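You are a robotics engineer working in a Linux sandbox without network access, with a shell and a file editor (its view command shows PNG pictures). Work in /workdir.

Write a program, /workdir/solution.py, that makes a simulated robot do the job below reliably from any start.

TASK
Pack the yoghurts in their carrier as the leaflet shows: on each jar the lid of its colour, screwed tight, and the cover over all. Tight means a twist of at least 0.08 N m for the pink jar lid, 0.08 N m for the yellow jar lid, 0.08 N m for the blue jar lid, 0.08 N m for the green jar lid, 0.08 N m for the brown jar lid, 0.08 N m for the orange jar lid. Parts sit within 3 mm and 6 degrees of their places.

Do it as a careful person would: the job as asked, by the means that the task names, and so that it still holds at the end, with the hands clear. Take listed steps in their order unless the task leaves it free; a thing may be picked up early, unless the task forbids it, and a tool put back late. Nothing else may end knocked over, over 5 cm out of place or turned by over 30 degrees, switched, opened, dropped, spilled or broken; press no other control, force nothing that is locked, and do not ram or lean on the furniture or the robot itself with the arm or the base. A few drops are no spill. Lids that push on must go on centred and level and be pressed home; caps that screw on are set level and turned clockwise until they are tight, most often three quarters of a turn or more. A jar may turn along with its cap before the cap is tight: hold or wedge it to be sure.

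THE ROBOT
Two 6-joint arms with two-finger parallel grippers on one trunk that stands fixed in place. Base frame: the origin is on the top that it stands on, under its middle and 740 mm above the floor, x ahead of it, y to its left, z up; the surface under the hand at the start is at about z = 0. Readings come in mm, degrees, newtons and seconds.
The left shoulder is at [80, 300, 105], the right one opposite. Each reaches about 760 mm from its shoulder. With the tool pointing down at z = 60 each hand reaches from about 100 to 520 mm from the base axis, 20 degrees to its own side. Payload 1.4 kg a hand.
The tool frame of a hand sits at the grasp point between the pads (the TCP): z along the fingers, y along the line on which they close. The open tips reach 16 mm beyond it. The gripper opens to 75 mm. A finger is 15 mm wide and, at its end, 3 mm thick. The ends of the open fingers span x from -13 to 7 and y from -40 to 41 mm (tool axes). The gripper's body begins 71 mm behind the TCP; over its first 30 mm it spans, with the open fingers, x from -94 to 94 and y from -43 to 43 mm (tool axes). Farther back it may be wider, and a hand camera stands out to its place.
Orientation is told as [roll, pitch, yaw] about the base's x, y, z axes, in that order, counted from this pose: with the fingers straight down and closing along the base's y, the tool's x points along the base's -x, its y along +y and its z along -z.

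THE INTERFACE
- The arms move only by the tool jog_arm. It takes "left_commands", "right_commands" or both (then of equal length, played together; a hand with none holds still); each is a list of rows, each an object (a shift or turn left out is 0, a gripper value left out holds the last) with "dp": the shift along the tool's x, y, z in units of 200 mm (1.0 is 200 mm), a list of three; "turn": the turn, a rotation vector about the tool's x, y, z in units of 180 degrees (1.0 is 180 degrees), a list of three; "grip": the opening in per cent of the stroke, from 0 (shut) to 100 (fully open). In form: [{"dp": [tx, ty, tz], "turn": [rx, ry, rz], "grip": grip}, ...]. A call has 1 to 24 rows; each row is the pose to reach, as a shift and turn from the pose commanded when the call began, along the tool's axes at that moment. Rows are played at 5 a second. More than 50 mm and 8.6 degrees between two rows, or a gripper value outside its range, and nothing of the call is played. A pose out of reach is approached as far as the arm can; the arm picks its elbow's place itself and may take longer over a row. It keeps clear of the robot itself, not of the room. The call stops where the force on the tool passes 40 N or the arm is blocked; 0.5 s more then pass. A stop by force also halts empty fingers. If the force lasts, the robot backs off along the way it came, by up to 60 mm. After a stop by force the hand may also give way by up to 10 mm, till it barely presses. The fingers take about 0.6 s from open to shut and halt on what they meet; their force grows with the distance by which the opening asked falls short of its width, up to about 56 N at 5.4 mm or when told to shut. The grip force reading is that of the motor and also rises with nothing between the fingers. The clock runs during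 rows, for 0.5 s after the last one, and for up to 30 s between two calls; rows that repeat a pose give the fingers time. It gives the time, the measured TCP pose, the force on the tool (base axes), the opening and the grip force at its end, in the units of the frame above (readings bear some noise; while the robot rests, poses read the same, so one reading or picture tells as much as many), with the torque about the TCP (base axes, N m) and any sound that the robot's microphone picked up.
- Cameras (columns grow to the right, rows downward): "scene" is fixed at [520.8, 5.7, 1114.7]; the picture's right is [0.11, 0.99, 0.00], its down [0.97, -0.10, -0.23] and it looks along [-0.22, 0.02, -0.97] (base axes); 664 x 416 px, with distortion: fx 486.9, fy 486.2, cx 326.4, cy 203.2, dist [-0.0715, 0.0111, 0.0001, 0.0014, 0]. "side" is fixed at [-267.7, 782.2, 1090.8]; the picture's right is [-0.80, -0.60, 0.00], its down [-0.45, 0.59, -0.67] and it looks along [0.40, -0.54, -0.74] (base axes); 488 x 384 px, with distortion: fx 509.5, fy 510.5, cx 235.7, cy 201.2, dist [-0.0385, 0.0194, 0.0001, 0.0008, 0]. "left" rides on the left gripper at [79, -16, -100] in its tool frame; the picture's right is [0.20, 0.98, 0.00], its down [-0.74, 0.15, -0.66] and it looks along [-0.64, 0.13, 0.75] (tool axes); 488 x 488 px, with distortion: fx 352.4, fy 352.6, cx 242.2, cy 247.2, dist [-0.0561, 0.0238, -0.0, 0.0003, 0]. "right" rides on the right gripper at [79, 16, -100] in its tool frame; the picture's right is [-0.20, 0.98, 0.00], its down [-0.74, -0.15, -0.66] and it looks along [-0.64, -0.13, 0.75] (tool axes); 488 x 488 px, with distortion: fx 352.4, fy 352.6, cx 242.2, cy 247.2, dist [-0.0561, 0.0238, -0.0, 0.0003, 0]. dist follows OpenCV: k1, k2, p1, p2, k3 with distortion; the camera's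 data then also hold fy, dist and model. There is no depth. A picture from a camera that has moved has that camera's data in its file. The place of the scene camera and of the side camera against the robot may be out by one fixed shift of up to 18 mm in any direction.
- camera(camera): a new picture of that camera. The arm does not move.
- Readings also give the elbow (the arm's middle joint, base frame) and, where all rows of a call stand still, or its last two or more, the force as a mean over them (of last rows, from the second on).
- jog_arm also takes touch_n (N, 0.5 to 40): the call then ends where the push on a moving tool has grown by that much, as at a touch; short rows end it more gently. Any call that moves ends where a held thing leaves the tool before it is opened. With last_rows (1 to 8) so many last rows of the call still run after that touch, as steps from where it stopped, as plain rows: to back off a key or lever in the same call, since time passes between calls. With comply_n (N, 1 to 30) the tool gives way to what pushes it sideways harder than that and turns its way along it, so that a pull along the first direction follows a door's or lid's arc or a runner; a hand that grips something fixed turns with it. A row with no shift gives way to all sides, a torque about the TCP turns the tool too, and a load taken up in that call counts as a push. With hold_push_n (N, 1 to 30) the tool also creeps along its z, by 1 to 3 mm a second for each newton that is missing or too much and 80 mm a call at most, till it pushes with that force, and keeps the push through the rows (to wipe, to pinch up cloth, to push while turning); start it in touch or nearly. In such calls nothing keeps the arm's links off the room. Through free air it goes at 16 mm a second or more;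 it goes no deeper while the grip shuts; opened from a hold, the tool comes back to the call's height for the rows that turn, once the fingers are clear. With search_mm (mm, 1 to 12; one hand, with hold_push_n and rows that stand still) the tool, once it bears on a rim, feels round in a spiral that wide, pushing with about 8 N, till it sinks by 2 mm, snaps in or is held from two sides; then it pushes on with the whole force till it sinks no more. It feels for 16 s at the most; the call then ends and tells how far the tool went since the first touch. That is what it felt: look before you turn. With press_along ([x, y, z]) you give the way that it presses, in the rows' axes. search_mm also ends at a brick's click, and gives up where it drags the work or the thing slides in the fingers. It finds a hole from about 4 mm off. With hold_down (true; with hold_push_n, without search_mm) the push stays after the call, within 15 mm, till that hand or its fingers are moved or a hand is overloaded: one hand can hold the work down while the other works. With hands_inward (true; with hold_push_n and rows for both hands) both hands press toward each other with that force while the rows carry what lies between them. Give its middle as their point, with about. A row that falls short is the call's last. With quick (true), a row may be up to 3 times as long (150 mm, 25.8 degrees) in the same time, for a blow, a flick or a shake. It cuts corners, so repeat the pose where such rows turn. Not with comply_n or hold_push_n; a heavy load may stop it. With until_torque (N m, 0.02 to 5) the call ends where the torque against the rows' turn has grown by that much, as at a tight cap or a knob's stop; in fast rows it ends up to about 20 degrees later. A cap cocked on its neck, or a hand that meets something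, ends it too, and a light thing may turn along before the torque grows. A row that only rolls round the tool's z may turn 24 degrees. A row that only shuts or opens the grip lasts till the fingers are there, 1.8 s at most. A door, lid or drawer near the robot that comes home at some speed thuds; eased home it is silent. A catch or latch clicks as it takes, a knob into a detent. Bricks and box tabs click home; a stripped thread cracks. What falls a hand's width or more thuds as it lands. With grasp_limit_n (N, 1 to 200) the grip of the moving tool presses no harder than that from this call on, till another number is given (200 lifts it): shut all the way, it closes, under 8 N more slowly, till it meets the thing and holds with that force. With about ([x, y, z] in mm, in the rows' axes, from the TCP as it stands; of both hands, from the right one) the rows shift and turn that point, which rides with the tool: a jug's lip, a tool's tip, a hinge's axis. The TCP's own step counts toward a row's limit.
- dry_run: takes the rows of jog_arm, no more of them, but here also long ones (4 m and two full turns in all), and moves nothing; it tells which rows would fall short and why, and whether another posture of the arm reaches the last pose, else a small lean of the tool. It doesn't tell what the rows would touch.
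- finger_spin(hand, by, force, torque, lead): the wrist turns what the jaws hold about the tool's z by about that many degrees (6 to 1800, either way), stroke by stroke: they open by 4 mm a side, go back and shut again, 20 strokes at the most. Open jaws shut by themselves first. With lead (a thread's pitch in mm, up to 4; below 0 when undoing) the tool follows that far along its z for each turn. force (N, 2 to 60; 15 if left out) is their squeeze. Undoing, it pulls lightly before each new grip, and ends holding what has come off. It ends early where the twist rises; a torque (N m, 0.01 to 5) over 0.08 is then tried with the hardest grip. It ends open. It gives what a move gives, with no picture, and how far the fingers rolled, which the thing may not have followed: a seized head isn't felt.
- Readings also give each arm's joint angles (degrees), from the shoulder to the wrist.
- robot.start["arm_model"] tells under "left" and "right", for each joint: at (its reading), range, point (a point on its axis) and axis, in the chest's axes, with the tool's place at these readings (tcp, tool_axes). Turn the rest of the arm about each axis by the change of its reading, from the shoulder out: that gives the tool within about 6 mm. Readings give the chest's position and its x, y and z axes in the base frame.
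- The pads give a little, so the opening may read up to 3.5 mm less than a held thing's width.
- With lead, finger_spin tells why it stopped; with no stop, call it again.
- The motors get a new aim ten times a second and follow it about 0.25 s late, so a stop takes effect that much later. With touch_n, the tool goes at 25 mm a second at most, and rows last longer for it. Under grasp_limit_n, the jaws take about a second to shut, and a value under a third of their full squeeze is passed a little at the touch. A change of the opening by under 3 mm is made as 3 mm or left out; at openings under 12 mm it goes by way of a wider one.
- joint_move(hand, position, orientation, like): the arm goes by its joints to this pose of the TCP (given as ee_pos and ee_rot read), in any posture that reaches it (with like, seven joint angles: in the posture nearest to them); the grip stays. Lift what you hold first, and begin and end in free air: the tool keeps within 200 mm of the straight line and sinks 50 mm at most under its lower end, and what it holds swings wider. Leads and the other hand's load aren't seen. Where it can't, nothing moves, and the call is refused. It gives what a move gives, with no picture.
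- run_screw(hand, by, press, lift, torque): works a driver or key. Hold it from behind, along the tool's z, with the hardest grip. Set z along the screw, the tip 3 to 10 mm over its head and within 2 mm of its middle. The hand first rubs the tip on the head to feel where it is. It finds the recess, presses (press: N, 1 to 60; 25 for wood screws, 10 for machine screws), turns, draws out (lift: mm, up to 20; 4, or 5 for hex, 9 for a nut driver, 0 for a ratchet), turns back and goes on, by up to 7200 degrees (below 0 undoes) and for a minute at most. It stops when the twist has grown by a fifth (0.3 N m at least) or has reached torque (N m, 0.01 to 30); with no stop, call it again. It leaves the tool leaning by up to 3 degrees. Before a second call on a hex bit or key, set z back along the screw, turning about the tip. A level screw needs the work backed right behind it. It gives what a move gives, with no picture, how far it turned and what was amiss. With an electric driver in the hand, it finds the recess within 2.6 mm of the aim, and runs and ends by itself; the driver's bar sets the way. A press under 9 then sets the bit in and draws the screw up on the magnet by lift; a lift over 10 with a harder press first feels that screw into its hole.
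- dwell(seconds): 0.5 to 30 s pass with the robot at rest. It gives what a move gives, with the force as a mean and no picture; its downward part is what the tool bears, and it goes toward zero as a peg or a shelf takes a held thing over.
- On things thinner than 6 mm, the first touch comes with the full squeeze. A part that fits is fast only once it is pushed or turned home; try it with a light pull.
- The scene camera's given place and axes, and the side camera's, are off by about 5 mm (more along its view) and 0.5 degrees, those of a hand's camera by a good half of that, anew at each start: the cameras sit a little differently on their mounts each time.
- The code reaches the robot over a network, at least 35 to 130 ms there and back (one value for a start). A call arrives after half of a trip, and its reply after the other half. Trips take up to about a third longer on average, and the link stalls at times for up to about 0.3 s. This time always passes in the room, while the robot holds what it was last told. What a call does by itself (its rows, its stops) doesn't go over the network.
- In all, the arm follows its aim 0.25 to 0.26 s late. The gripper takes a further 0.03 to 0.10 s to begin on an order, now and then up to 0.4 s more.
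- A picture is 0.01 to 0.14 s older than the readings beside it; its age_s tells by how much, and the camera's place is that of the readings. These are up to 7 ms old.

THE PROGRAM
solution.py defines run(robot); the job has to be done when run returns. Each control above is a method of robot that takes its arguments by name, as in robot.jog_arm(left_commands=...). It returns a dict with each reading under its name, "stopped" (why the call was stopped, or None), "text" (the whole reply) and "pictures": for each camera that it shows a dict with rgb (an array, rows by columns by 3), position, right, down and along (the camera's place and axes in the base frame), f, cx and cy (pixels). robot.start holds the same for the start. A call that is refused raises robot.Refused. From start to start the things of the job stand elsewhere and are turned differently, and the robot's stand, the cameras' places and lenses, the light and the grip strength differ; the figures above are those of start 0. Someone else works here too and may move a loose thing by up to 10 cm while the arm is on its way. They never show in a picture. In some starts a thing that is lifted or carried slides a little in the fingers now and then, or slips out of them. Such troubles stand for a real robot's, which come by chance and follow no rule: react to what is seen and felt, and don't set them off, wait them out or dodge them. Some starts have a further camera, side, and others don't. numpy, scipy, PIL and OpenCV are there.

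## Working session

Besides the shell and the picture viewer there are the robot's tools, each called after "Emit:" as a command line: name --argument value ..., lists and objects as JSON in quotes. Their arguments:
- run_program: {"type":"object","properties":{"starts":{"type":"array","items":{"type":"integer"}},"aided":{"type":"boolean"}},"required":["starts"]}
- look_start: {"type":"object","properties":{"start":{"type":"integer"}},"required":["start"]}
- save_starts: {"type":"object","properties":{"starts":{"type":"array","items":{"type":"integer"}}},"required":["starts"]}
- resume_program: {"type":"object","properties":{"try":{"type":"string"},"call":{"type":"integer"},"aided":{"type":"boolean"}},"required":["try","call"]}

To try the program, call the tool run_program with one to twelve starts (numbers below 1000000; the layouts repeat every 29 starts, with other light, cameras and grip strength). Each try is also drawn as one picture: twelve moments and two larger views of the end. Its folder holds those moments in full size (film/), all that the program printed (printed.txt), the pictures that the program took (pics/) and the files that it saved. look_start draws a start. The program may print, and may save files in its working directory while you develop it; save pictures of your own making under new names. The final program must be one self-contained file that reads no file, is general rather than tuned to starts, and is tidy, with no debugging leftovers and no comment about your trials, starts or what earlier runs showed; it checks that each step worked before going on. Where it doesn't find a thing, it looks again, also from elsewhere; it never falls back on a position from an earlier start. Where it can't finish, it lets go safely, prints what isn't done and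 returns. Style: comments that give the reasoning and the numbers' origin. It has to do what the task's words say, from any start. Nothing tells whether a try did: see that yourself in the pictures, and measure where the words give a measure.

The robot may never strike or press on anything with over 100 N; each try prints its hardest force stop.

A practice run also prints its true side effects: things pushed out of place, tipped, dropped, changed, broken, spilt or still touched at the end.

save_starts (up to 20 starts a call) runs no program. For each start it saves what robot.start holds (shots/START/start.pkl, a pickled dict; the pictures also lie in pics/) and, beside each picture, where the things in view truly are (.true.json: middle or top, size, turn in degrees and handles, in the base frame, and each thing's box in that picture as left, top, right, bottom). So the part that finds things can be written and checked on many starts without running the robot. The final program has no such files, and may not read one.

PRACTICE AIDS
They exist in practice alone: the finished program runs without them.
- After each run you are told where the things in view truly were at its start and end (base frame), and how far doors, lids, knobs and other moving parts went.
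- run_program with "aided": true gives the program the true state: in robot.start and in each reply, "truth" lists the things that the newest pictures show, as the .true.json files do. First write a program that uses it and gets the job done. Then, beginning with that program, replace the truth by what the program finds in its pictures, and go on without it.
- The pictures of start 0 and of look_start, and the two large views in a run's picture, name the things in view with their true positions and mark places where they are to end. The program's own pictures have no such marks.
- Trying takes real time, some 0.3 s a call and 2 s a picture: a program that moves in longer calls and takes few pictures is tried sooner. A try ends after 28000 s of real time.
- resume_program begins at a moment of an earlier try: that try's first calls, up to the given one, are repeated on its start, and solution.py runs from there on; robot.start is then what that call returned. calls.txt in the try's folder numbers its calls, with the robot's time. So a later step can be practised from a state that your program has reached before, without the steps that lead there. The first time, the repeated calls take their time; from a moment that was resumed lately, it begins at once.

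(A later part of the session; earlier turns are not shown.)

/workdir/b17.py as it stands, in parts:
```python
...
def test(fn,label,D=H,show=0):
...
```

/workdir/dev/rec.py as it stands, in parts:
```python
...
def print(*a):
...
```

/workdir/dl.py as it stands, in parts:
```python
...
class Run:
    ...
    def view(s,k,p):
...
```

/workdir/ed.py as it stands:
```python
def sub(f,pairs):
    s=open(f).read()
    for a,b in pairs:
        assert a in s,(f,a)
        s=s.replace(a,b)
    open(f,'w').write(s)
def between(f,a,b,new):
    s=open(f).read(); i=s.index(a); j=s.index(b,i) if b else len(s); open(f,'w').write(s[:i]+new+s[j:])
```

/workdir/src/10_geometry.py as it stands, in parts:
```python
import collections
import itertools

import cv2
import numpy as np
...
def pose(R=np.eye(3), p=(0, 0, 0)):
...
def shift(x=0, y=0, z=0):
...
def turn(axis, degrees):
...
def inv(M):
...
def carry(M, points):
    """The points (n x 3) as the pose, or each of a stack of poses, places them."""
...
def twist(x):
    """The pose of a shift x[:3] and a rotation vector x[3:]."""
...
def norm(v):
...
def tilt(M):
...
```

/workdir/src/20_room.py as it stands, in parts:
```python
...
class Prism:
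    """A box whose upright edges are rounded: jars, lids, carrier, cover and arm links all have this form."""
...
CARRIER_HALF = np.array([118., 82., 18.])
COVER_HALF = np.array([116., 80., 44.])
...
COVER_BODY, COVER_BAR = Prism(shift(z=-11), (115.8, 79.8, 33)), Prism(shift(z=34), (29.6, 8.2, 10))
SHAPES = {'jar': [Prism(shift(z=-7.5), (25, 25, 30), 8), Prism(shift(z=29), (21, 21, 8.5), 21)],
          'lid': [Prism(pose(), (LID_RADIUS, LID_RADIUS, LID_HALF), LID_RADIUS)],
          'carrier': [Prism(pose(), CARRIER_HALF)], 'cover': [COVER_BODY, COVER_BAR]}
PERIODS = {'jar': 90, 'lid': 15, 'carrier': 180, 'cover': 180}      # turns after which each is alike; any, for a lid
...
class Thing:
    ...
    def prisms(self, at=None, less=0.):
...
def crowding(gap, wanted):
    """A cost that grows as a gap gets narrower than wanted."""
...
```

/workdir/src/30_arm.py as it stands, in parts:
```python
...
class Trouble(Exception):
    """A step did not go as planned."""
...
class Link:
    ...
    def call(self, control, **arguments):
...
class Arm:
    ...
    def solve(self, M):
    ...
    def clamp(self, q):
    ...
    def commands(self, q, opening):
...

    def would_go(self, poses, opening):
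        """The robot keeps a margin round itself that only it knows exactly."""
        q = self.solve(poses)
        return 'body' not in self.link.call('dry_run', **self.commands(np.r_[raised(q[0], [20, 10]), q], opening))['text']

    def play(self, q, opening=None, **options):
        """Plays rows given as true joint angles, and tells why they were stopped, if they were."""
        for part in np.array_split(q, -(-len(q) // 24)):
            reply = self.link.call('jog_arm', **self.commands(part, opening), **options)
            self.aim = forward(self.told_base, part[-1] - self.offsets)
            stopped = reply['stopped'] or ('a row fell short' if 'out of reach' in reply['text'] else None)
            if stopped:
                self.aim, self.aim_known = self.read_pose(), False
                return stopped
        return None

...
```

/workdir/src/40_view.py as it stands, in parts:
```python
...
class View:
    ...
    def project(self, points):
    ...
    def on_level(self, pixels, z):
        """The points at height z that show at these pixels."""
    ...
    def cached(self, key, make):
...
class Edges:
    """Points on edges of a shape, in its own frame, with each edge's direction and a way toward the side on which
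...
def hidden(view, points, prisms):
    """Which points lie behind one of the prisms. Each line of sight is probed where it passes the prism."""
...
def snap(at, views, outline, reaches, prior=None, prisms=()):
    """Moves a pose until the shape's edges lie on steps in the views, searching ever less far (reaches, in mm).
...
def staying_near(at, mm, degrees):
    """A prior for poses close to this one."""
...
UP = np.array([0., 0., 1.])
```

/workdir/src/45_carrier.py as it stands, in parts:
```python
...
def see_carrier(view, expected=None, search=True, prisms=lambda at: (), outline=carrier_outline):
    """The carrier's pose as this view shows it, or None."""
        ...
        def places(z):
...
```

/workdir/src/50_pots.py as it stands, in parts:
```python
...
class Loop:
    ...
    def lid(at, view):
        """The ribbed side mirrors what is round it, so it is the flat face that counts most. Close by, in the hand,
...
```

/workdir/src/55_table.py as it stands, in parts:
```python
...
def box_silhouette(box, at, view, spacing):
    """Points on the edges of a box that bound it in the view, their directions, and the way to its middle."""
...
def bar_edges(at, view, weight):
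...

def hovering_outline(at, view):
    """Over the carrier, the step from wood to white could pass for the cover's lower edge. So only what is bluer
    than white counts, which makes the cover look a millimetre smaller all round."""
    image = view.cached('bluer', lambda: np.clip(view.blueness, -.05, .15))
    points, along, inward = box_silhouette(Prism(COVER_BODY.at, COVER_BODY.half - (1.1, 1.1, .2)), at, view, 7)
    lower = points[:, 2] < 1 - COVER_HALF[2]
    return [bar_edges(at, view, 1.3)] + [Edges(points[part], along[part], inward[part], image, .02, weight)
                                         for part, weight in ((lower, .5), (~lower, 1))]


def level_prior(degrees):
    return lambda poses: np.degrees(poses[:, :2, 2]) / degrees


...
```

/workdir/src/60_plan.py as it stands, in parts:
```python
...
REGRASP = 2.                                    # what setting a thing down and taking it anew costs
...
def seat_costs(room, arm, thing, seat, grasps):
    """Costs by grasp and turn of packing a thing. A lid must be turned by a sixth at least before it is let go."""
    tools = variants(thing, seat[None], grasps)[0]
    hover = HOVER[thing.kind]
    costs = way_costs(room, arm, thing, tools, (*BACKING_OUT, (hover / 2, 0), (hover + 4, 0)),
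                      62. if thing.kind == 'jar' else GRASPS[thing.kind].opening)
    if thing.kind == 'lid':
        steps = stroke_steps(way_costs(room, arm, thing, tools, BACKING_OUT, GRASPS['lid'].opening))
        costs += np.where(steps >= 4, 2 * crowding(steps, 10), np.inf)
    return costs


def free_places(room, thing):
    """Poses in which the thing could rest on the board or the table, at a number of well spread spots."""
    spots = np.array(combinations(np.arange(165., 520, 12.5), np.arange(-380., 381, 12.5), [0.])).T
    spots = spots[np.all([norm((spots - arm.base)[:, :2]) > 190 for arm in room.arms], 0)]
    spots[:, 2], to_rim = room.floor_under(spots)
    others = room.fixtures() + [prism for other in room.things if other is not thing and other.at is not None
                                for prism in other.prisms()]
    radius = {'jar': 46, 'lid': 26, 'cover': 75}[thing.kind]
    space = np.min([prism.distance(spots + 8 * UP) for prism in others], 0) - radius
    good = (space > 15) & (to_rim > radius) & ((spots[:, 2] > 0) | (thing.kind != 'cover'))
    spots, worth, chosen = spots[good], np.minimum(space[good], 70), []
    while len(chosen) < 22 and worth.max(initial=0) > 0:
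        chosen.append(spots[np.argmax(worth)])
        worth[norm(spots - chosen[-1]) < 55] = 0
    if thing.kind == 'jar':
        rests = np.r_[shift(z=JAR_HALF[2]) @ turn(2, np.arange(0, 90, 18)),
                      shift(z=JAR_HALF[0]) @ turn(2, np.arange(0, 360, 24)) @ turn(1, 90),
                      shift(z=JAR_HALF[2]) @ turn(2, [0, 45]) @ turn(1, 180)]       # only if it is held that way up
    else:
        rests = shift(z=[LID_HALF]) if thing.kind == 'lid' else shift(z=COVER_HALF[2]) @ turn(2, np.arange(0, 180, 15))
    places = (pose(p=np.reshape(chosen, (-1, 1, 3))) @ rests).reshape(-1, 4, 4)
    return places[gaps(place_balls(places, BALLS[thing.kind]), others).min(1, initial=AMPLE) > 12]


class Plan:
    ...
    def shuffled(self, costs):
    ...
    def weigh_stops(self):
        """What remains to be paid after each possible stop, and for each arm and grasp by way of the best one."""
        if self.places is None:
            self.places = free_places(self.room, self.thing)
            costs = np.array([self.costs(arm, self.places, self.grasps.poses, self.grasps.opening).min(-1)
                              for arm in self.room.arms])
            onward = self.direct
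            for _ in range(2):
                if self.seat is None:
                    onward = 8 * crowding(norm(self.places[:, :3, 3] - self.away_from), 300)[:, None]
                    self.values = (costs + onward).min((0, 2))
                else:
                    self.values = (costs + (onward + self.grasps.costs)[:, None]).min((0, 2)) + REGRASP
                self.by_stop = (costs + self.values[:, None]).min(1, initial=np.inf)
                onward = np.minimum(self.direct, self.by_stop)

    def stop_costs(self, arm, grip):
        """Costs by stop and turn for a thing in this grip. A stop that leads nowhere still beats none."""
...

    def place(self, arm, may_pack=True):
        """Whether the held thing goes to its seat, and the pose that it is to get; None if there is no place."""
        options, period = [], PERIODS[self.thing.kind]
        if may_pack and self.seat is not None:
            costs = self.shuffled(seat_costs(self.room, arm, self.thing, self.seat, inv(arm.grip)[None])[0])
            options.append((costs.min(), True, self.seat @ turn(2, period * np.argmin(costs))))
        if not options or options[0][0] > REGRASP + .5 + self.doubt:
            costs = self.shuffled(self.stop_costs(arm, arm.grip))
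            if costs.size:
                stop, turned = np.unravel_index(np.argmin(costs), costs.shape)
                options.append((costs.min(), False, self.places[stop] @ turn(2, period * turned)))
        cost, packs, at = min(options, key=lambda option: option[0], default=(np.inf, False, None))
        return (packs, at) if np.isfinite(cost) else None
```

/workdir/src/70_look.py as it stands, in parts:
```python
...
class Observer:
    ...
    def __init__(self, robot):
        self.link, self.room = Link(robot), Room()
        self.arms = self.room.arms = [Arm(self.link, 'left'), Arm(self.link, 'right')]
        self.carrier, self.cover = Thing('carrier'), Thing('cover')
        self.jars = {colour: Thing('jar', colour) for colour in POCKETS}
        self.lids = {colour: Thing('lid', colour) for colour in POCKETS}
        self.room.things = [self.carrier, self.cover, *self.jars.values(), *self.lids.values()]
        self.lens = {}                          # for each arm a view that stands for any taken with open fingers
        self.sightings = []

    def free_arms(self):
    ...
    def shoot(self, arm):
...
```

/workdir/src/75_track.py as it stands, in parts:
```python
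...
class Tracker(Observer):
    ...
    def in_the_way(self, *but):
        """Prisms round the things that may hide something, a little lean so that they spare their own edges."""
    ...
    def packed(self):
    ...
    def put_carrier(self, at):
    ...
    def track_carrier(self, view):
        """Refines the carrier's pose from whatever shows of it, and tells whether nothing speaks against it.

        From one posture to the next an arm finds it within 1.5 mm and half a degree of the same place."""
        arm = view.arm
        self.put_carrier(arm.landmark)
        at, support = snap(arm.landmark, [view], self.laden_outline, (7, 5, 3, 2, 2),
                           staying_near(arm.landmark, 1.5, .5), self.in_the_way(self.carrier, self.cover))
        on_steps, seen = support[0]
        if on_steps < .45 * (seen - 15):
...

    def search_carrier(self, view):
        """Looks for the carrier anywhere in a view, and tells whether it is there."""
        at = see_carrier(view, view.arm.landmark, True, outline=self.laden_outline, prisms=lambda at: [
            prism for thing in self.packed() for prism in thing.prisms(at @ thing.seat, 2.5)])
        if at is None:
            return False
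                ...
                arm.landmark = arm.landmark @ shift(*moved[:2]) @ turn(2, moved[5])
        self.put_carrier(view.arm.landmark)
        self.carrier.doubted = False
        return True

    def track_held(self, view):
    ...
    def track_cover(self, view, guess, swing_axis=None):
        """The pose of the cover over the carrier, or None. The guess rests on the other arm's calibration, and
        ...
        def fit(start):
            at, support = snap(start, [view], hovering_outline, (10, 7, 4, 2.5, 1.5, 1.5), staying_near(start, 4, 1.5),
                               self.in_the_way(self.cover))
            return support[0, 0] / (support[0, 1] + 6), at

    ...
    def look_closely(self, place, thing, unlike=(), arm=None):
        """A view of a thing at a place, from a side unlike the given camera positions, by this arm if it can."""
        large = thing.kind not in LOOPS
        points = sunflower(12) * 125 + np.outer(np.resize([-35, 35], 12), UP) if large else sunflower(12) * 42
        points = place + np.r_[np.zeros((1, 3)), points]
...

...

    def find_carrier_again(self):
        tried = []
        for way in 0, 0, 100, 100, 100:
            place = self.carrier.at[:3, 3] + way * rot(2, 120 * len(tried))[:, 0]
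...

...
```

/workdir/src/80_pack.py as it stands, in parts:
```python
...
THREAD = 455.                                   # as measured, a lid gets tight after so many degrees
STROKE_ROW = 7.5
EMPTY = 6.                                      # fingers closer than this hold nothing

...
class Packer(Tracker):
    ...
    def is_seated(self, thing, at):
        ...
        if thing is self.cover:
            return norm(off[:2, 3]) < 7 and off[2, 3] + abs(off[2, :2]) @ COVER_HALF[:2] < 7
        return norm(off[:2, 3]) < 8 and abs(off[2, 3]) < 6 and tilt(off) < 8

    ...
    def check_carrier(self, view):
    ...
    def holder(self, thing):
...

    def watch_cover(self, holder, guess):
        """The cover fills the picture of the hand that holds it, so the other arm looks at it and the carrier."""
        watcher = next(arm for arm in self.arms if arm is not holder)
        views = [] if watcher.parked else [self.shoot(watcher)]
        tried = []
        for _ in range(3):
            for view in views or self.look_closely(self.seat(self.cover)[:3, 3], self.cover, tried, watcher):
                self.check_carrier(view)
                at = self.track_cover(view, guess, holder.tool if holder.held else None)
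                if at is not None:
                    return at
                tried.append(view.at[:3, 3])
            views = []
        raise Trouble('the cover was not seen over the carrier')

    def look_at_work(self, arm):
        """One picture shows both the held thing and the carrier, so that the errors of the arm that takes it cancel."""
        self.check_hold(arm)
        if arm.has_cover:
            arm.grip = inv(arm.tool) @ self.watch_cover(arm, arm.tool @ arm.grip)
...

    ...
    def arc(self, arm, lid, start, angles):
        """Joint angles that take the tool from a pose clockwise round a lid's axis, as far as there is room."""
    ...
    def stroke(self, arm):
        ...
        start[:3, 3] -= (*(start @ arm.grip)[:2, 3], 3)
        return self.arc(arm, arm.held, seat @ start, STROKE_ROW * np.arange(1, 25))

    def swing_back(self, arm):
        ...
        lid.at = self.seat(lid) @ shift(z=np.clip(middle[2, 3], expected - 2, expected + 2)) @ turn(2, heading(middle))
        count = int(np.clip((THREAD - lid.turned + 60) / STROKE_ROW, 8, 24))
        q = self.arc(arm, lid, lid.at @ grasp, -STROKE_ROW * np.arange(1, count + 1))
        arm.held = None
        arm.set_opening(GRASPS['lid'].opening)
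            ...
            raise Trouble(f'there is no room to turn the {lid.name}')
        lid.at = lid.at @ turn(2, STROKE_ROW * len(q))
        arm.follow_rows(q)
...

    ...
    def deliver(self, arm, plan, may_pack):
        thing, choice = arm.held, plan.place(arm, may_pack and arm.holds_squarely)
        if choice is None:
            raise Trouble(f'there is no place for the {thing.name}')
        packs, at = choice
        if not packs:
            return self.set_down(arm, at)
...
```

```bash
cd /workdir; python3 - <<'E'
from ed import *
between('src/55_table.py','def hovering_outline','def level_prior','''def hovering_outline(carrier):
    """In front of the carrier, the step from wood to white could pass for the cover's edge. So there only what is
    bluer than white counts. The cover's rounded edges make it look a millimetre smaller all round."""
    def outline(at, view):
        points, along, inward = box_silhouette(Prism(COVER_BODY.at, COVER_BODY.half - (1, 1, .2)), at, view, 7)
        over = hidden(view, view.on_level(view.project(carry(at, points)), 0), [Prism(carrier, CARRIER_HALF + 7)])
        bluer = view.cached('bluer', lambda: np.clip(view.blueness, -.05, .15))
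        return [Edges(points[over], along[over], inward[over], bluer, .02, .5),
                Edges(points[~over], along[~over], inward[~over], view.blueness, .03), bar_edges(at, view, 1.3)]
    return outline


''')
sub('src/75_track.py',[("""            at, support = snap(start, [view], hovering_outline, (10, 7, 4, 2.5, 1.5, 1.5), staying_near(start, 4, 1.5),
                               self.in_the_way(self.cover))""","""            at, support = snap(start, [view], hovering_outline(self.carrier.at), (10, 7, 4, 2.5, 1.5, 1.5),
                               staying_near(start, 4, 1.5), self.in_the_way(self.cover))"""),
("self.in_the_way(self.carrier, self.cover))","self.in_the_way(self.carrier))"),
("""        at = see_carrier(view, view.arm.landmark, True, outline=self.laden_outline, prisms=lambda at: [
            prism for thing in self.packed() for prism in thing.prisms(at @ thing.seat, 2.5)])
""","""        others = self.in_the_way(self.carrier, *self.packed())
        at = see_carrier(view, view.arm.landmark, True, outline=self.laden_outline, prisms=lambda at: others + [
            prism for thing in self.packed() for prism in thing.prisms(at @ thing.seat, 2.5)])
"""),
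("""        self.put_carrier(view.arm.landmark)
        self.carrier.doubted = False
        return True
""","""        self.put_carrier(view.arm.landmark)
        return True
"""),
("""    def find_carrier_again(self):
        tried = []
""","""    def find_carrier_again(self):
        tried, self.carrier.doubted = [], False
"""),
])
E
cat > b19.py <<'E'
import b17
from b17 import *
def N(p,g):
    at,s=snap(g,[p.view],hovering_outline(p.car),(10,7,4,2.5,1.5,1.5),staying_near(g,4,1.5),p.in_the_way(p.cover)); return at,s[0,0]/(s[0,1]+6)
test(N,'new',show=4)
rows=[]
for p in S:
    if p.rel[2,3]-52>30: continue
    h=[a for a in p.arms if a.has_cover]
    g=p.car@p.rel; rng=np.random.default_rng(1); g=g@twist(rng.normal(0,[2,2,2,.5,.5,.5]))
    at,sh=N(p,g); off=inv(p.car@shift(z=52))@at
    rows.append((p.rel[2,3]-52,p.tt,*p.rel[:2,3],off[2,3]+abs(off[2,:2])@COVER_HALF[:2],off[2,3],norm(off[:2,3]),sh,p.name))
rows.sort()
for r in rows: print(np.round(r[:-1],1),r[-1]) if r[0]>0.5 or r[4]>4 or r[6]>4 else None
print(np.percentile([r[4] for r in rows if r[0]<.5],[0,10,50,90,100]))
E
python3 b19.py
```

```text
new 69 xy [0.9 1.9 4. ] z [-3.6 -1.6 -0.1  0.6  1.3] ray [-2.6 -1.1 -0.3  1.6  3.1] across [0.7 2.  3.5] yaw [0.3 1.  2.2] share [0.37 0.59 0.77] bad 0.0
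[ 0.   0.   1.1 -0.9  1.1  0.5  4.4  0.9] 015_start7 131
[ 1.   0.  -1.  -0.   2.6  1.2  1.7  0.8] 016_start19 694
[ 1.   0.  -0.  -1.   1.8  1.4  1.7  0.9] 015_start4 129
[ 1.   0.  -0.  -1.   2.   0.7  2.6  0.9] 015_start4 143
[ 1.   0.  -0.  -1.   2.3  1.5  1.3  0.9] 015_start11 144
[1.  0.  0.  1.  2.  1.7 0.8 0.9] 015_start11 130
[ 1.   0.   0.1 -1.   2.4  1.3  3.4  0.9] 015_start14 393
[ 1.   0.   1.  -1.   1.5 -0.   2.6  0.9] 015_start1 168
[ 1.   0.   1.  -1.   2.2  1.2  2.   0.9] 015_start13 152
[ 1.   0.   1.  -0.   3.4  2.   2.3  0.8] 015_start1 119
[ 1.   1.  -0.  -1.   2.2  0.6  2.4  0.9] 015_start1 161
[1.  1.  0.  1.  2.6 1.9 0.9 0.9] 015_start11 137
[1.  1.  1.  0.  2.8 1.7 3.4 0.9] 015_start2 159
[ 1.   1.   1.  -0.   3.3  1.9  2.3  0.9] 015_start13 138
[ 1.   1.   1.1 -0.9  1.2  0.7  1.   0.8] 016_start25 899
[ 2.   1.  -1.   0.   4.1  2.5  0.3  0.9] 015_start13 145
[ 2.   1.  -1.  -0.1  2.4  2.1  4.5  0.9] 015_start14 386
[ 2.   1.   0.  -2.   3.3  2.4  3.9  0.8] 015_start14 376
[ 2.   1.   0.9 -1.1  0.7  0.2  3.3  0.8] 015_start1 178
[ 2.   1.   1.  -0.   3.8  2.1  2.   0.8] 015_start4 136
[ 2.   1.   1.  -0.   5.8  3.1  2.4  0.8] 015_start1 125
[ 2.   1.   1.  -1.   3.7  2.5  3.7  0.9] 015_start2 141
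[ 4.   4.  -0.7 19.   9.9  4.1 19.6  0.8] 015_start10 182
[ 5.   3.   5.9  1.3 10.   5.6  8.7  0.9] 015_start7 140
[5.  3.  7.  0.5 7.9 3.3 7.4 0.8] 016_start25 785
[ 5.   3.   8.   0.6 11.3  5.2  6.7  0.7] 016_start25 872
[ 5.   3.   8.   0.6 11.6  5.7  6.3  0.8] 016_start25 868
[ 5.   3.   9.   0.6 11.2  5.3  7.5  0.7] 016_start25 842
[ 5.   4.  -1.2 13.9 10.6  3.9 15.4  0.8] 015_start9 134
[ 5.   4.  -1.   7.   9.3  4.9  6.3  0.8] 015_start8 134
[ 5.   4.  -0.6 21.   9.5  3.5 21.   0.8] 015_start10 202
[ 5.   4.   1.  10.  13.1  7.1 11.6  0.9] 015_start8 137
[ 6.   2.   7.9  1.6 11.9  6.5  6.2  0.8] 016_start25 821
[ 6.   3.  -0.9  3.  10.2  5.9  4.   0.9] 015_start10 193
[ 6.   4.  -1.  19.  11.8  6.5 18.8  0.8] 015_start8 157
[7.  1.  6.9 1.5 9.7 5.9 6.2 0.9] 016_start25 781
[ 7.   2.  -0.1  4.   9.3  6.2  2.7  0.9] 015_start2 148
[ 7.   3.   6.9  1.5 12.8  6.9  6.1  0.8] 016_start25 818
[ 7.   7.  -8.4 37.2 10.   6.4 38.4  0.4] 015_start10 221
[ 7.   7.  -8.4 37.2 11.8  9.1 35.7  0.7] 015_start10 223
[ 8.   1.   8.8  2.6 11.6  8.1  7.6  0.8] 016_start25 838
[ 8.   4.  -3.   7.  15.1  8.8  8.1  0.9] 015_start8 191
[ 9.   1.   2.  -3.  10.4  8.7  5.6  0.9] 015_start1 175
[ 9.   3.  -9.4 36.2 11.2  7.7 36.1  0.7] 015_start10 218
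[ 9.   5.  -7.  18.  17.4  9.8 18.8  0.8] 015_start8 177
[10.   0.  -9.3 26.3 10.6 10.1 27.4  0.8] 015_start9 149
[10.   0.  -7.7 17.1 10.4 10.1 17.5  0.9] 015_start10 216
[10.   0.  -6.9 10.4 10.3  9.2 12.8  0.8] 015_start9 131
[10.   0.  -3.9 -3.1 11.5 10.3  7.3  0.9] 015_start14 383
[10.   0.  -3.   8.  10.3  9.8  8.9  0.9] 015_start10 179
[10.   0.   5.7  4.4 10.5 10.1  7.6  0.9] 015_start7 137
[10.   0.   8.6  5.6  9.6  8.8  9.8  0.9] 016_start25 763
[10.   0.   8.6  5.6 10.5  8.8 10.1  0.9] 016_start25 766
[ 10.    1.  -11.7  30.1  10.8  10.2  32.    0.9] 015_start9 152
[10.   1.  -5.4 18.2 10.9  9.2 18.8  0.9] 015_start10 199
[10.   1.  -4.  17.  14.1 11.5 16.4  0.9] 015_start8 154
[ 10.    2.  -11.   17.   14.2  10.3  19.5   0.9] 015_start8 174
[11.   0.  -7.  11.4 11.5  9.8 14.   0.8] 015_start9 129
[11.   1.  -5.  12.  10.9 10.3 13.9  0.9] 015_start10 177
[11.   1.  -3.   6.  14.  12.4  4.   0.9] 015_start8 187
[11.   7.  -2.4  4.8 18.6  9.5  5.6  0.6] 015_start9 139
[11.   7.  -1.   6.  20.  11.8  4.4  0.7] 015_start8 162
[11.   7.   0.2  5.  15.2  7.7  4.2  0.6] 015_start10 188
[12.   1.  -3.8  7.1 13.5 11.4  8.8  0.8] 015_start10 197
[12.   2.  -7.8  9.4 15.5 11.9 12.1  0.8] 015_start9 147
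[12.   3.  -9.9 21.2 16.7 14.8 24.2  0.8] 015_start9 160
[12.   3.  -9.9 21.2 17.5 12.8 23.2  0.8] 015_start9 157
[12.   3.  -5.8 10.1 16.1 12.2 12.2  0.9] 015_start10 212
[12.   8.  -2.8  9.1 18.5  9.7 12.5  0.6] 015_start10 207
[12.   8.  -2.   7.  20.7 11.9  5.9  0.7] 015_start8 182
[13.   5.  -4.2  2.6 19.1 13.1  3.6  0.7] 015_start9 143
[14.   0.  -1.   6.  15.6 14.8  4.1  0.9] 015_start8 172
[14.   1.   1.   2.  16.7 15.   3.2  0.9] 015_start8 152
[14.   1.   3.  -2.  17.9 15.3  6.6  0.9] 015_start8 123
[14.   2.  -3.   3.  18.3 15.2  3.1  0.9] 015_start1 131
[14.   3.  -4.1  4.9 17.4 13.2  7.3  0.8] 015_start14 135
[14.   6.   0.   3.  22.7 14.5  2.1  0.8] 015_start8 142
[15.   1.   0.6  4.1 14.6 12.7  3.2  0.8] 015_start9 124
[15.   2.  -2.1  5.  18.4 15.2  5.8  0.8] 015_start14 131
[16.   0.  -1.   7.  18.2 17.9  7.4  0.9] 015_start8 128
[16.   0.   1.   0.1 16.9 16.1  4.1  0.9] 015_start7 129
[16.   2.  -1.   5.  18.6 15.6  2.5  0.9] 015_start10 172
[17.   0.  -0.9 -2.  17.7 17.2  3.8  0.8] 015_start2 132
[17.   0.   1.  -2.  18.2 17.5  5.   0.9] 015_start14 367
[17.   0.   3.  -1.  19.9 19.1  4.5  0.9] 015_start8 132
[17.   1.  -0.9 -1.1 17.8 17.3  4.7  0.9] 015_start14 391
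[17.   1.   2.1 -1.9 18.9 17.6  6.1  0.9] 015_start7 124
[18.   0.  -0.9 -3.  19.2 18.8  4.7  0.8] 015_start2 139
[18.   0.   1.  -1.  19.  18.7  3.4  0.9] 015_start1 117
[18.   0.   1.1 -0.9 20.3 19.1  3.1  0.9] 015_start7 148
[18.   0.   2.   0.1 20.9 19.6  3.2  0.9] 015_start7 135
[18.   0.   2.  -2.  19.1 17.8  3.2  0.9] 015_start13 143
[18.   0.   2.  -1.  20.7 19.1  2.9  0.9] 015_start11 142
[18.   1.  -1.   1.  21.3 18.6  2.1  0.9] 015_start14 374
[18.   1.  -1.  -2.  20.3 18.8  2.3  0.9] 015_start11 121
[18.   1.  -0.  -2.  20.8 18.5  3.   0.9] 015_start13 136
[18.   1.   0.9  3.  19.4 17.7  0.7  0.8] 015_start14 127
[18.   1.   2.  -1.  19.4 17.2  3.   0.7] 015_start4 127
[18.   1.   2.  -1.  19.4 18.4  3.9  0.8] 015_start4 134
[18.   1.   3.  -2.  20.6 19.2  4.6  0.9] 015_start11 135
[18.   3.  -1.1  0.9 25.3 19.2  1.9  0.9] 015_start7 144
[19.   0.  -0.  -3.  19.1 18.5  4.9  0.9] 015_start1 159
[19.   0.   0.9 -2.  18.7 18.6  4.3  0.9] 015_start1 183
[19.   0.   1.  -3.  19.7 18.6  5.1  0.8] 015_start1 166
[19.   0.   1.1 -2.  19.3 18.9  4.6  0.8] 015_start2 157
[19.   0.   2.  -1.  20.5 19.7  4.1  0.8] 015_start1 123
[19.   0.   2.  -1.  21.1 20.3  4.9  0.9] 015_start8 167
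[19.   1.   0.   1.  22.2 21.   3.2  0.9] 015_start11 128
[19.   1.   2.  -1.  20.5 19.2  3.6  0.9] 015_start4 120
[19.   1.   2.  -0.9 19.6 18.8  3.9  0.8] 015_start2 146
[19.   3.   0.1 -3.  22.3 18.1  4.6  0.9] 015_start2 153
[20.   0.   2.  -3.  21.1 20.1  4.5  0.9] 015_start13 150
[20.   0.   2.  -3.  21.6 20.3  4.4  0.8] 015_start4 141
[20.   0.   3.  -2.  21.5 20.4  5.3  0.8] 015_start1 129
[20.   0.   5.  -1.  20.2 19.3  5.7  0.9] 015_start10 168
[20.   0.   6.3 -3.5 17.9 17.5  8.1  0.8] 015_start9 119
[20.   1.  -1.  -1.  22.6 21.1  1.4  0.9] 015_start13 129
[20.   1.  -1.  -1.  22.6 20.5  4.2  0.9] 015_start14 381
[20.   1.  -0.  -2.  19.5 18.8  3.9  0.8] 015_start1 173
[21.   0.   1.  -3.  23.  22.8  5.6  0.9] 015_start8 147
[-0.67 -0.19  0.81  1.65  2.38]
```

```bash
cd /workdir; python3 - <<'E'
from ed import *
between('src/80_pack.py','    def watch_cover','    def look_at_work','''    def watch_cover(self, holder, guess):
        """The cover fills the picture of the hand that holds it, so the other arm looks at it and the carrier,
        from another side in each attempt. Once the cover is down it hides the carrier."""
        watcher = next(arm for arm in self.arms if arm is not holder)
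        seat = self.seat(self.cover)[:3, 3]
        views = [] if watcher.parked else [self.shoot(watcher)]
        for _ in range(3):
            if not views:
                views = self.look_closely(seat + 15 * UP, self.cover, self.watched_from, watcher)
                self.watched_from += [view.at[:3, 3] for view in views]
            if views:
                if guess[2, 3] > seat[2] + 40:
                    self.check_carrier(views[0])
                at = self.track_cover(views.pop(), guess, holder.tool if holder.held else None)
                if at is not None:
                    return at
        raise Trouble('the cover was not seen over the carrier')

''')
sub('src/80_pack.py',[("@ COVER_HALF[:2] < 7","@ COVER_HALF[:2] < 6")])
sub('src/70_look.py',[("        self.sightings = []\n","        self.sightings, self.watched_from = [], []\n")])
sub('src/75_track.py',[("np.resize([-35, 35], 12)","np.resize([-45, 45], 12)")])
E
cat b11.py | head -40; cat b14.py
```

```text
from b10 import *
import re
seen=set()
for d in sorted(glob.glob('runs/01[56]_*')):
    r=Run('./'+d)
    for k,e in enumerate(r.rec):
        if 'reply' not in e: continue
        txt=e['reply'].get('text','')
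        if e['control']=='dry_run' or 'body' in txt:
            h='left' if e['kw'].get('left_commands') else 'right'; rows=e['kw'][h+'_commands']; st=e['state']['arms'][h]
            m=re.search(r'fall short: row ([\d, ]+)',txt); short=[int(x) for x in re.findall(r'\d+',m.group(1))] if m else []
            key=(d,tuple(short),h,round(k/40))
            if key in seen: continue
            seen.add(key)
            p=r.at(k); arm=[a for a in p.arms if a.name==h][0]
            T=np.array([st['aim']@twist(np.r_[200*np.array(x['dp']),180*np.array(x['turn'])]) for x in rows])
            arm.base=arm.told_base; q,o=parts(p.room,arm,T,rows[0].get('grip',100)*.75,None)
            print(d[5:],k,e['control'],short,'own',o['own'].round(),'ped',o['ped'].round(),'q',q[-1].round(),re.findall(r'short by [^;)]*',txt))
from dl import *
r=Run('016_start28')
for k in range(430,437):
    e=r.rec[k]; rows=e['kw'].get('left_commands') or e['kw'].get('right_commands') or []
    print(k,e['control'],e['tag'],len(rows),[ (np.round(200*np.array(x.get('dp',[0,0,0]))),np.round(180*np.array(x.get('turn',[0,0,0])),1)) for x in rows[:2]], e.get('refused'), e['state']['arms']['left']['aim_known'])
```

```bash
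cd /workdir; cat > b14.py <<'E'
from dl import *
r=Run('016_start28')
for k in range(428,437):
    e=r.rec[k]; h='left' if e['kw'].get('left_commands') else 'right'; rows=e['kw'].get(h+'_commands') or []
    print(k,e['control'],e.get('tag'),h,len(rows),[ (np.round(200*np.array(x.get('dp',[0,0,0]))),np.round(180*np.array(x.get('turn',[0,0,0])),1)) for x in rows[:2]], e.get('refused'), e['state']['arms'][h]['aim_known'], (e.get('reply') or {}).get('stopped'))
r=Run('016_start2')
n=0
for k,e in enumerate(r.rec):
    if e['control']=='dry_run' and 'reply' in e and n<3: n+=1; print(k,e['reply']['text'])
E
python3 b14.py; sed -n '/^\[42[0-9]\]\|^\[43[0-9]\]/p' runs/016_start28/log.txt | cut -c1-200
```

```text
428 jog_arm /pack/seat_lid/tighten/swing_back left 14 [(array([-1., -1., -2.]), array([-3.9,  0.6, -7.1])), (array([-1., -3., -1.]), array([ -7.5,   1.2, -13.8]))] None True None
429 jog_arm /pack/seat_lid/tighten/swing_back left 2 [(array([ 0., -1.,  0.]), array([-0.3,  0.1, -0.1])), (array([ 1., -2.,  1.]), array([-0.5,  0.3, -0.2]))] None True None
430 jog_arm /pack/seat_lid/tighten/swing_back left 2 [(array([0, 0, 0]), array([0, 0, 0])), (array([0, 0, 0]), array([0, 0, 0]))] None True None
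431 jog_arm /pack/seat_lid/tighten left 14 [(array([2., 2., 3.]), array([ 3.5, -0.6,  6.3])), (array([2., 4., 4.]), array([ 7. , -1.2, 12.8]))] None True None
432 jog_arm /pack/seat_lid/tighten/swing_back left 2 [(array([0, 0, 0]), array([0, 0, 0])), (array([0, 0, 0]), array([0, 0, 0]))] None True None
433 jog_arm None left 15 [(array([-1., -0., -2.]), array([-0.1,  0.1, -9. ])), (array([-1., -2., -2.]), array([ -3.7,   0.4, -15.7]))] jog_arm was refused: row 1 steps farther than a row can; nothing moved True None
434 jog_arm /pack/back_off left 5 [(array([-0., -0., -6.]), array([-0.5,  0.1,  0. ])), (array([  0.,  -0., -17.]), array([-0.4,  0.1,  0. ]))] None True None
435 jog_arm /pack/regrip_lid left 19 [(array([ -5.,  -6., -18.]), array([-1. , -0.2,  0.4])), (array([ -8., -14., -31.]), array([-2.3,  1.3, -3. ]))] None True None
436 camera /pack/regrip_lid right 0 [] None True None
88 every row is in reach
92 every row is in reach
236 left hand would fall short: row 1, 2 (row 1: joint 4 at its end (1 is at the shoulder); short by 43.0 mm and 31.0 degrees; another posture of the arm reaches the last pose)
[420] look_at_work -> off seat [ 0.4  0.  21.9] tilt 1.4 yaw -14.8 grip [-4.5 -0.5 14.2] pitch -28 h 10 | true off seat [ 1.  1. 20.] yaw 24 tilt 2
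[421] sink -> at [0.2 1.1 7.1] tilt 0.9 yaw -14.6 F [0.2, 0.1, 0.8]
[422]    stroke 8 turned 59.53 before 0.00  h 5.93 [-0.01, -0.1, 0.09] w 47.00
[427]    stroke 14 turned 104.48 before 59.53  h 2.25 [0.01, -0.03, 0.07] w 48.00
[432]    stroke 14 turned 104.46 before 164.00  h -0.73 [-0.03, 0.0, 0.07] w 47.50
[434] jog_arm was refused: row 1 steps farther than a row can; nothing moved
```

```bash
cd /workdir; python3 - <<'E'
from ed import *
sub('src/10_geometry.py',[("import itertools\n","import itertools\nimport re\n")])
between('src/30_arm.py','    def would_go','    def play','''    def would_go(self, poses, opening):
        """The robot keeps a margin round itself that only it knows exactly. The rows that lead up to the poses,
        by way of a straighter elbow, don't count."""
        q = self.solve(poses)
        lead = np.linspace(self.q_aim, self.clamp(q[0] - [0, 0, 20, 0, 0, 0]), 10)
        text = self.link.call('dry_run', **self.commands(np.r_[lead, q], opening))['text']
        short = re.search(r'fall short: row [\\d, ]*?(\\d+) \\(', text)
        return not short or int(short[1]) <= len(lead)

''')
sub('src/80_pack.py',[("STROKE_ROW = 7.5\n","STROKE = np.arange(3.75, 180, 7.5)              # the turns of a stroke's rows; the first step also takes up the lag\n"),
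("seat @ start, STROKE_ROW * np.arange(1, 25))","seat @ start, STROKE)"),
("""        count = int(np.clip((THREAD - lid.turned + 60) / STROKE_ROW, 8, 24))
        q = self.arc(arm, lid, lid.at @ grasp, -STROKE_ROW * np.arange(1, count + 1))
""","""        q = self.arc(arm, lid, lid.at @ grasp, -STROKE[STROKE < 60 + max(THREAD - lid.turned, 0)])
"""),
("turn(2, STROKE_ROW * len(q))","turn(2, STROKE[len(q) - 1])")])
sub('src/60_plan.py',[("""    \"\"\"Costs by grasp and turn of packing a thing. A lid must be turned by a sixth at least before it is let go.\"\"\"
""","""    \"\"\"Costs by grasp and turn of packing a thing. A lid must be turned by a sixth at least before it is let go,
    and fingers that slant a lot hold too little of it.\"\"\"
"""),
("""        costs += np.where(steps >= 4, 2 * crowding(steps, 10), np.inf)
""","""        costs += np.where(steps >= 4, 2 * crowding(steps, 10), np.inf)
        costs += 3 * (np.maximum(180 - tilt(tools) - 38, 0) / 12) ** 2
"""),
("""                    self.values = (costs + (onward + self.grasps.costs)[:, None]).min((0, 2)) + REGRASP
""","""                    self.values = (costs + (onward + self.grasps.costs)[:, None]).min((0, 2)) + REGRASP
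                self.values += 2 * REGRASP * (tilt(self.places) > 135)      # on its head only for want of a choice
"""),
("turn(1, 180)]       # only if it is held that way up","turn(1, 180)]")])
between('src/60_plan.py','    def place(self',None,'''    def best_stop(self, arm):
        """The cost and the pose of the best stop for the held thing. If it has swung so far in the fingers that it
        can't be set down flat anywhere, it is set on an edge, from which it settles."""
        for swing in 0, 12, -12, 24, -24:
            grip = pose(p=arm.grip[:3, 3]) @ turn(1, swing) @ pose(arm.grip[:3, :3])
            costs = self.shuffled(self.stop_costs(arm, grip))
            if np.isfinite(costs).any():
                stop, turned = np.unravel_index(np.argmin(costs), costs.shape)
                at = self.places[stop] @ turn(2, PERIODS[self.thing.kind] * turned) @ inv(grip) @ arm.grip
                edge = SHAPES[self.thing.kind][0].half[0] * abs(np.sin(np.radians(swing)))
                return costs.min() + abs(swing), shift(z=edge) @ at
        return np.inf, None

    def place(self, arm, may_pack=True):
        """Whether the held thing goes to its seat, and the pose that it is to get, which is None if there is none."""
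        cost, at = np.inf, None
        if may_pack and self.seat is not None:
            costs = self.shuffled(seat_costs(self.room, arm, self.thing, self.seat, inv(arm.grip)[None])[0])
            cost, at = costs.min(), self.seat @ turn(2, PERIODS[self.thing.kind] * np.argmin(costs))
        if cost > REGRASP + .5 + self.doubt:
            stop_cost, stop = self.best_stop(arm)
            if stop_cost <= cost:
                return False, stop
        return True, at
''')
sub('src/80_pack.py',[("""        thing, choice = arm.held, plan.place(arm, may_pack and arm.holds_squarely)
        if choice is None:
            raise Trouble(f'there is no place for the {thing.name}')
        packs, at = choice
""","""        thing, (packs, at) = arm.held, plan.place(arm, may_pack and arm.holds_squarely)
        if at is None:
            raise Trouble(f'there is no place for the {thing.name}')
""")])
E
python3 - <<'E'
import re
for t in ["left hand would fall short: row 1, 2 (row 1: joint 4 at its end (1 is at the shoulder); short by 43.0 mm","right hand would fall short: row 9, 10, 13 (row 9: x","left hand would fall short: row 12 (row 12: y","every row is in reach"]:
    m=re.search(r'fall short: row [\d, ]*?(\d+) \(', t); print(m and m[1])
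E
grep -h "sticks\|not seen in\|not where" runs/016_*/log.txt | sed 's/^\[[0-9]*\] //; s/the [a-z]* \(jar\|lid\)/the X \1/' | sort | uniq -c; grep -n -B8 -A8 "sticks" runs/016_start4/log.txt runs/016_start28/log.txt | cut -c1-230
```

```text
2
13
12
None
      2 the X jar is not seen in its pocket
     10 the X jar is not where it was
      2 the X jar sticks in its pocket
      1 the X lid is not where it was
     11 the carrier is not where it was
      1 the cover is not where it was
runs/016_start4/log.txt-17-[70] pack ==== pink jar real 253 cpu 53 mem 305
runs/016_start4/log.txt-18-[74] locate -> 2 views pink jar [227. 390.  49.] tilt 1 err [-5. -1. -1.] truetilt 0
runs/016_start4/log.txt-19-[77] locate -> 1 views pink jar [227. 390.  49.] tilt 1 err [-5. -1. -1.] truetilt 0
runs/016_start4/log.txt-20-[78] take left pitch -15 h 16 askew 0
runs/016_start4/log.txt-21-[88] take -> w 49.8 pitch -15 h 15 grip [ 3.  -0.1 15.2] pink jar [218. 382.  98.] tilt 2 err [-2. -1.  0.] truetilt 1
runs/016_start4/log.txt-22-[90] look_at_work -> off seat [-13.3 -27.9  99. ] tilt 3.6 yaw -0.3 grip [ 3.   0.  15.2] pitch -15 h 15 | true off seat [-14.  -27.   97.5] yaw 0 tilt 4
runs/016_start4/log.txt-23-[95] look_at_work -> off seat [-0.6 -0.5 37.7] tilt 0.4 yaw 0.1 grip [ 2.9  0.1 15.4] pitch -16 h 16 | true off seat [-1.   0.  37.5] yaw 0 tilt 0
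runs/016_start4/log.txt-24-[96] sink -> at [ 0.1  0.4 18.7] tilt 0.1 yaw 0.1 F [4.2, -1.5, -1.0]
runs/016_start4/log.txt:25:[97] the pink jar sticks in its pocket
runs/016_start4/log.txt-26-[101] look_at_work -> off seat [-13.6 -26.1  92.2] tilt 3.6 yaw -0.2 grip [ 6.1 -0.2 20.7] pitch -16 h 22 | true off seat [-13.  -25.   90.5] yaw 0 tilt 4
runs/016_start4/log.txt-27-[106] look_at_work -> off seat [-0.4 -1.1 38.9] tilt 0.4 yaw 0.2 grip [ 5.9 -0.1 21.3] pitch -16 h 22 | true off seat [ 0.   0.  37.5] yaw 0 tilt 0
runs/016_start4/log.txt-28-[107] sink -> at [-0.   0.1 18.3] tilt 0.3 yaw 0.0 F [-4.2, 3.0, -4.1]
runs/016_start4/log.txt-29-[112] pack -> True true off seat [0.  2.  0.5] yaw 0 tilt 0
runs/016_start4/log.txt-30-[112] pack ==== yellow jar real 379 cpu 57 mem 305
runs/016_start4/log.txt-31-[117] locate -> 2 views yellow jar [ 580. -166.   37.] tilt 61 err [-5. -3. -2.] truetilt 60
runs/016_start4/log.txt-32-[117] take right pitch -90 h 4 askew 0
runs/016_start4/log.txt-33-[129] take -> w 49.8 pitch -89 h 1 grip [ 1.4  0.1 -2.6] yellow jar [ 560. -163.   71.] tilt 63 err [-2. -1. -2.] truetilt 63
--
runs/016_start28/log.txt-65-[243] take -> w 53.8 pitch -105 h 3 grip [ 2.7  0.  -2.6] orange jar [547. -81.  60.] tilt 53 err [ 0. -3.  4.] truetilt 50
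runs/016_start28/log.txt-66-[243] set_down [252.5 270.   37. ] tilt 90
runs/016_start28/log.txt-67-[255] locate -> 2 views orange jar [255. 273.  38.] tilt 88 err [-2. -1.  1.] truetilt 90
runs/016_start28/log.txt-68-[256] take left pitch -60 h 16 askew 0
runs/016_start28/log.txt-69-[267] take -> w 49.9 pitch -60 h 15 grip [13.9 -0.1  5.9] orange jar [245. 253.  84.] tilt 88 err [-2. -1.  5.] truetilt 89
runs/016_start28/log.txt-70-[270] look_at_work -> off seat [-23.1 -15.9  95.3] tilt 3.1 yaw -0.8 grip [14.  -0.1  5.8] pitch -60 h 15 | true off seat [-26.  -15.   94.5] yaw -1 tilt 3
runs/016_start28/log.txt-71-[276] look_at_work -> off seat [-1.5  1.2 42.1] tilt 0.6 yaw 0.1 grip [13.8 -0.   6. ] pitch -60 h 15 | true off seat [-2.  -0.  40.5] yaw 0 tilt 2
runs/016_start28/log.txt-72-[277] sink -> at [ 0.3  2.2 19.4] tilt 0.3 yaw 0.1 F [0.3, -5.0, -1.3]
runs/016_start28/log.txt:73:[278] the orange jar sticks in its pocket
runs/016_start28/log.txt-74-[282] look_at_work -> off seat [-19.1 -14.7  83.9] tilt 2.2 yaw -0.7 grip [19.3  0.1  6.7] pitch -60 h 20 | true off seat [-21.  -15.   82.5] yaw -1 tilt 2
runs/016_start28/log.txt-75-[288] look_at_work -> off seat [-1.1  2.6 42. ] tilt 0.5 yaw 0.4 grip [19.5  0.2  6.8] pitch -61 h 20 | true off seat [-1.   1.  40.5] yaw 0 tilt 0
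runs/016_start28/log.txt-76-[289] sink -> at [-1.1  0.1 19.4] tilt 0.3 yaw 0.2 F [-0.7, 0.2, -2.6]
runs/016_start28/log.txt-77-[294] pack -> True true off seat [ 0.  -1.   0.5] yaw 0 tilt 0
runs/016_start28/log.txt-78-[294] pack ==== pink lid real 832 cpu 72 mem 299
runs/016_start28/log.txt-79-[296] locate -> 1 views pink lid [ 378. -153.   22.] tilt 1 err [-1. -1.  2.] truetilt 0
runs/016_start28/log.txt-80-[296] take left pitch -30 h 12 askew 0
runs/016_start28/log.txt-81-[308] take -> w 47.8 pitch -31 h 8 grip [2.5 0.2 7.3] pink lid [ 356. -141.   71.] tilt 1 err [-6. -1.  6.] truetilt 0
```

```bash
cd /workdir; grep -B3 -A3 "not seen in" runs/016_*/log.txt | cut -c10-230; echo; grep -B2 -A2 "jar is not where\|lid is not where\|cover is not where" runs/016_*/log.txt | cut -c10-180
```

```text
start11/log.txt-[279] look_at_work -> off seat [-22.3 -20.7  82.4] tilt 1.9 yaw 0.2 grip [11.1 -0.8 10.2] pitch -47 h 15 | true off seat [-23.  -21.   83.5] yaw 1 tilt 2
start11/log.txt-[283] look_at_work -> off seat [ 2.4  1.7 40.2] tilt 0.8 yaw 0.1 grip [11.  -0.9 10.2] pitch -46 h 15 | true off seat [-0.   0.  41.5] yaw 0 tilt 1
start11/log.txt-[284] sink -> at [ 0.8  1.  19.3] tilt 0.3 yaw 0.1 F [-0.8, 0.7, -2.8]
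start11/log.txt:[289] the brown jar is not seen in its pocket
start11/log.txt-[294] locate -> 2 views brown jar [321.  20.  53.] tilt 0 err [-2. -6. -3.] truetilt 0
start11/log.txt-[294] pack -> True true off seat [-0.   1.   0.5] yaw 0 tilt 0
start11/log.txt-[294] pack ==== orange jar real 729 cpu 77 mem 297

start14/log.txt-[114] look_at_work -> off seat [-13.2 -23.2  90.2] tilt 3.0 yaw 0.7 grip [ 8.9 -0.2 10.8] pitch -46 h 14 | true off seat [-13.3 -23.2  90.5] yaw 0 tilt 3
start14/log.txt-[119] look_at_work -> off seat [ 0.1 -0.3 41.1] tilt 0.4 yaw 0.2 grip [ 8.9 -0.1 10.4] pitch -45 h 14 | true off seat [ 1.3 -1.  39.5] yaw 0 tilt 0
start14/log.txt-[120] sink -> at [-1.9  0.6 17. ] tilt 0.4 yaw 0.4 F [-1.3, -0.3, -3.5]
start14/log.txt:[125] the yellow jar is not seen in its pocket
start14/log.txt-[130] locate -> 2 views yellow jar [407.  48.  54.] tilt 1 err [-1. -1. -2.] truetilt 0
start14/log.txt-[130] pack -> True true off seat [0.3 1.  0.5] yaw 0 tilt 0
start14/log.txt-[130] pack ==== blue jar real 373 cpu 49 mem 307

start11/log.txt-[126] locate -> 1 views blue jar [249. 237.  52.] tilt 1 err [2. 1. 2.] truetilt 0
start11/log.txt-[127] take left pitch -30 h 16 askew 0
start11/log.txt:[130] the blue jar is not where it was
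start11/log.txt-[134] locate -> 2 views blue jar [245. 233.  48.] tilt 0 err [-2. -3. -2.] truetilt 0
start11/log.txt-[137] locate -> 1 views blue jar [244. 235.  49.] tilt 0 err [-3. -1. -1.] truetilt 0

start11/log.txt-[224] locate -> 2 views brown jar [142. 419.  25.] tilt 89 err [-2. -2. -0.] truetilt 90
start11/log.txt-[227] take left pitch 90 h 4 askew 0
start11/log.txt:[229] the brown jar is not where it was
start11/log.txt-[234] locate -> 2 views brown jar [117. 437.  25.] tilt 90 err [-3. -2. -0.] truetilt 90
start11/log.txt-[239] locate -> 2 views brown jar [118. 437.  25.] tilt 90 err [-2. -2. -0.] truetilt 90

start14/log.txt-[321] locate -> 1 views yellow lid [ 264. -219.   24.] tilt 1 err [-1. -2.  4.] truetilt 0
start14/log.txt-[321] take left pitch -30 h 12 askew 0
start14/log.txt:[323] the yellow lid is not where it was
start14/log.txt-[329] locate -> 2 views yellow lid [ 262. -217.   22.] tilt 0 err [-3. -0.  2.] truetilt 0
start14/log.txt-[332] locate -> 1 views yellow lid [ 261. -219.   23.] tilt 0 err [-4. -2.  3.] truetilt 0

start15/log.txt-[106] locate -> 2 views pink jar [300. 264.  48.] tilt 179 err [-4. -1. -2.] truetilt 180
start15/log.txt-[107] take left pitch 135 h 4 askew 0
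start15/log.txt:[109] the cover is not where it was
start15/log.txt-[114] find ['cover']
start15/log.txt-[116] locate -> 1 views cover [415. 289.  52.] tilt 1 err [-1.  1. -4.] truetilt 0

start15/log.txt-[194] locate -> 2 views pink jar [252. 333.  48.] tilt 179 err [-3. -1. -2.] truetilt 180
start15/log.txt-[195] take left pitch -135 h 4 askew 0
start15/log.txt:[198] the pink jar is not where it was
start15/log.txt-[202] locate -> 2 views pink jar [252. 330.  48.] tilt 178 err [-3. -4. -2.] truetilt 180
start15/log.txt-[207] locate -> 2 views pink jar [250. 331.  50.] tilt 179 err [-5. -3.  0.] truetilt 180
start15/log.txt-[208] take left pitch -135 h 4 askew 0
start15/log.txt:[210] the pink jar is not where it was
start15/log.txt-[214] locate -> 2 views pink jar [251. 331.  49.] tilt 179 err [-4. -3. -1.] truetilt 180
start15/log.txt-[219] locate -> 2 views pink jar [251. 332.  50.] tilt 179 err [-4. -2.  0.] truetilt 180

start15/log.txt-[407] locate -> 1 views brown jar [168. 257.  46.] tilt 10 err [-2.  1.  4.] truetilt 11
start15/log.txt-[408] take left pitch 30 h 4 askew 0
start15/log.txt:[411] the brown jar is not where it was
start15/log.txt-[416] locate -> 2 views brown jar [167. 259.  45.] tilt 11 err [-3.  3.  3.] truetilt 11
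start15/log.txt-[419] locate -> 1 views brown jar [168. 259.  44.] tilt 13 err [-2.  3.  2.] truetilt 11
start15/log.txt-[420] take left pitch 30 h 4 askew 0
start15/log.txt:[423] the brown jar is not where it was
start15/log.txt-[428] locate -> 2 views brown jar [167. 258.  45.] tilt 11 err [-3.  2.  3.] truetilt 11
start15/log.txt-[431] locate -> 1 views brown jar [166. 257.  47.] tilt 10 err [-4.  1.  5.] truetilt 11

start2/log.txt-[120] locate -> 1 views yellow jar [ 444. -332.   49.] tilt 0 err [-4. -2. -1.] truetilt 0
start2/log.txt-[120] take right pitch -15 h 16 askew 0
start2/log.txt:[122] the yellow jar is not where it was
start2/log.txt-[127] locate -> 2 views yellow jar [ 445. -331.   48.] tilt 0 err [-3. -1. -2.] truetilt 0
start2/log.txt-[129] locate -> 1 views yellow jar [ 444. -329.   49.] tilt 0 err [-4.  1. -1.] truetilt 0

start2/log.txt-[239] locate -> 1 views brown jar [157. 298.  39.] tilt 0 err [-1.  6.  1.] truetilt 0
start2/log.txt-[240] take left pitch 30 h 4 askew 30
start2/log.txt:[243] the brown jar is not where it was
start2/log.txt-[248] locate -> 2 views brown jar [156. 297.  41.] tilt 0 err [-2.  5.  3.] truetilt 0
start2/log.txt-[251] locate -> 1 views brown jar [154. 299.  39.] tilt 0 err [-4.  7.  1.] truetilt 0
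start2/log.txt-[252] take left pitch 30 h 4 askew 30
start2/log.txt:[255] the brown jar is not where it was
start2/log.txt-[260] locate -> 2 views brown jar [156. 297.  42.] tilt 1 err [-2.  5.  4.] truetilt 0
start2/log.txt-[263] locate -> 1 views brown jar [155. 300.  39.] tilt 0 err [-3.  8.  1.] truetilt 0

start4/log.txt-[250] locate -> 1 views brown jar [192. 279.  50.] tilt 0 err [-3. -1.  0.] truetilt 0
start4/log.txt-[251] take left pitch -15 h 16 askew 0
start4/log.txt:[253] the brown jar is not where it was
start4/log.txt-[257] find ['brown jar']
start4/log.txt-[259] locate -> 1 views brown jar [249. 251.  49.] tilt 0 err [-4.  0. -1.] truetilt 0
```

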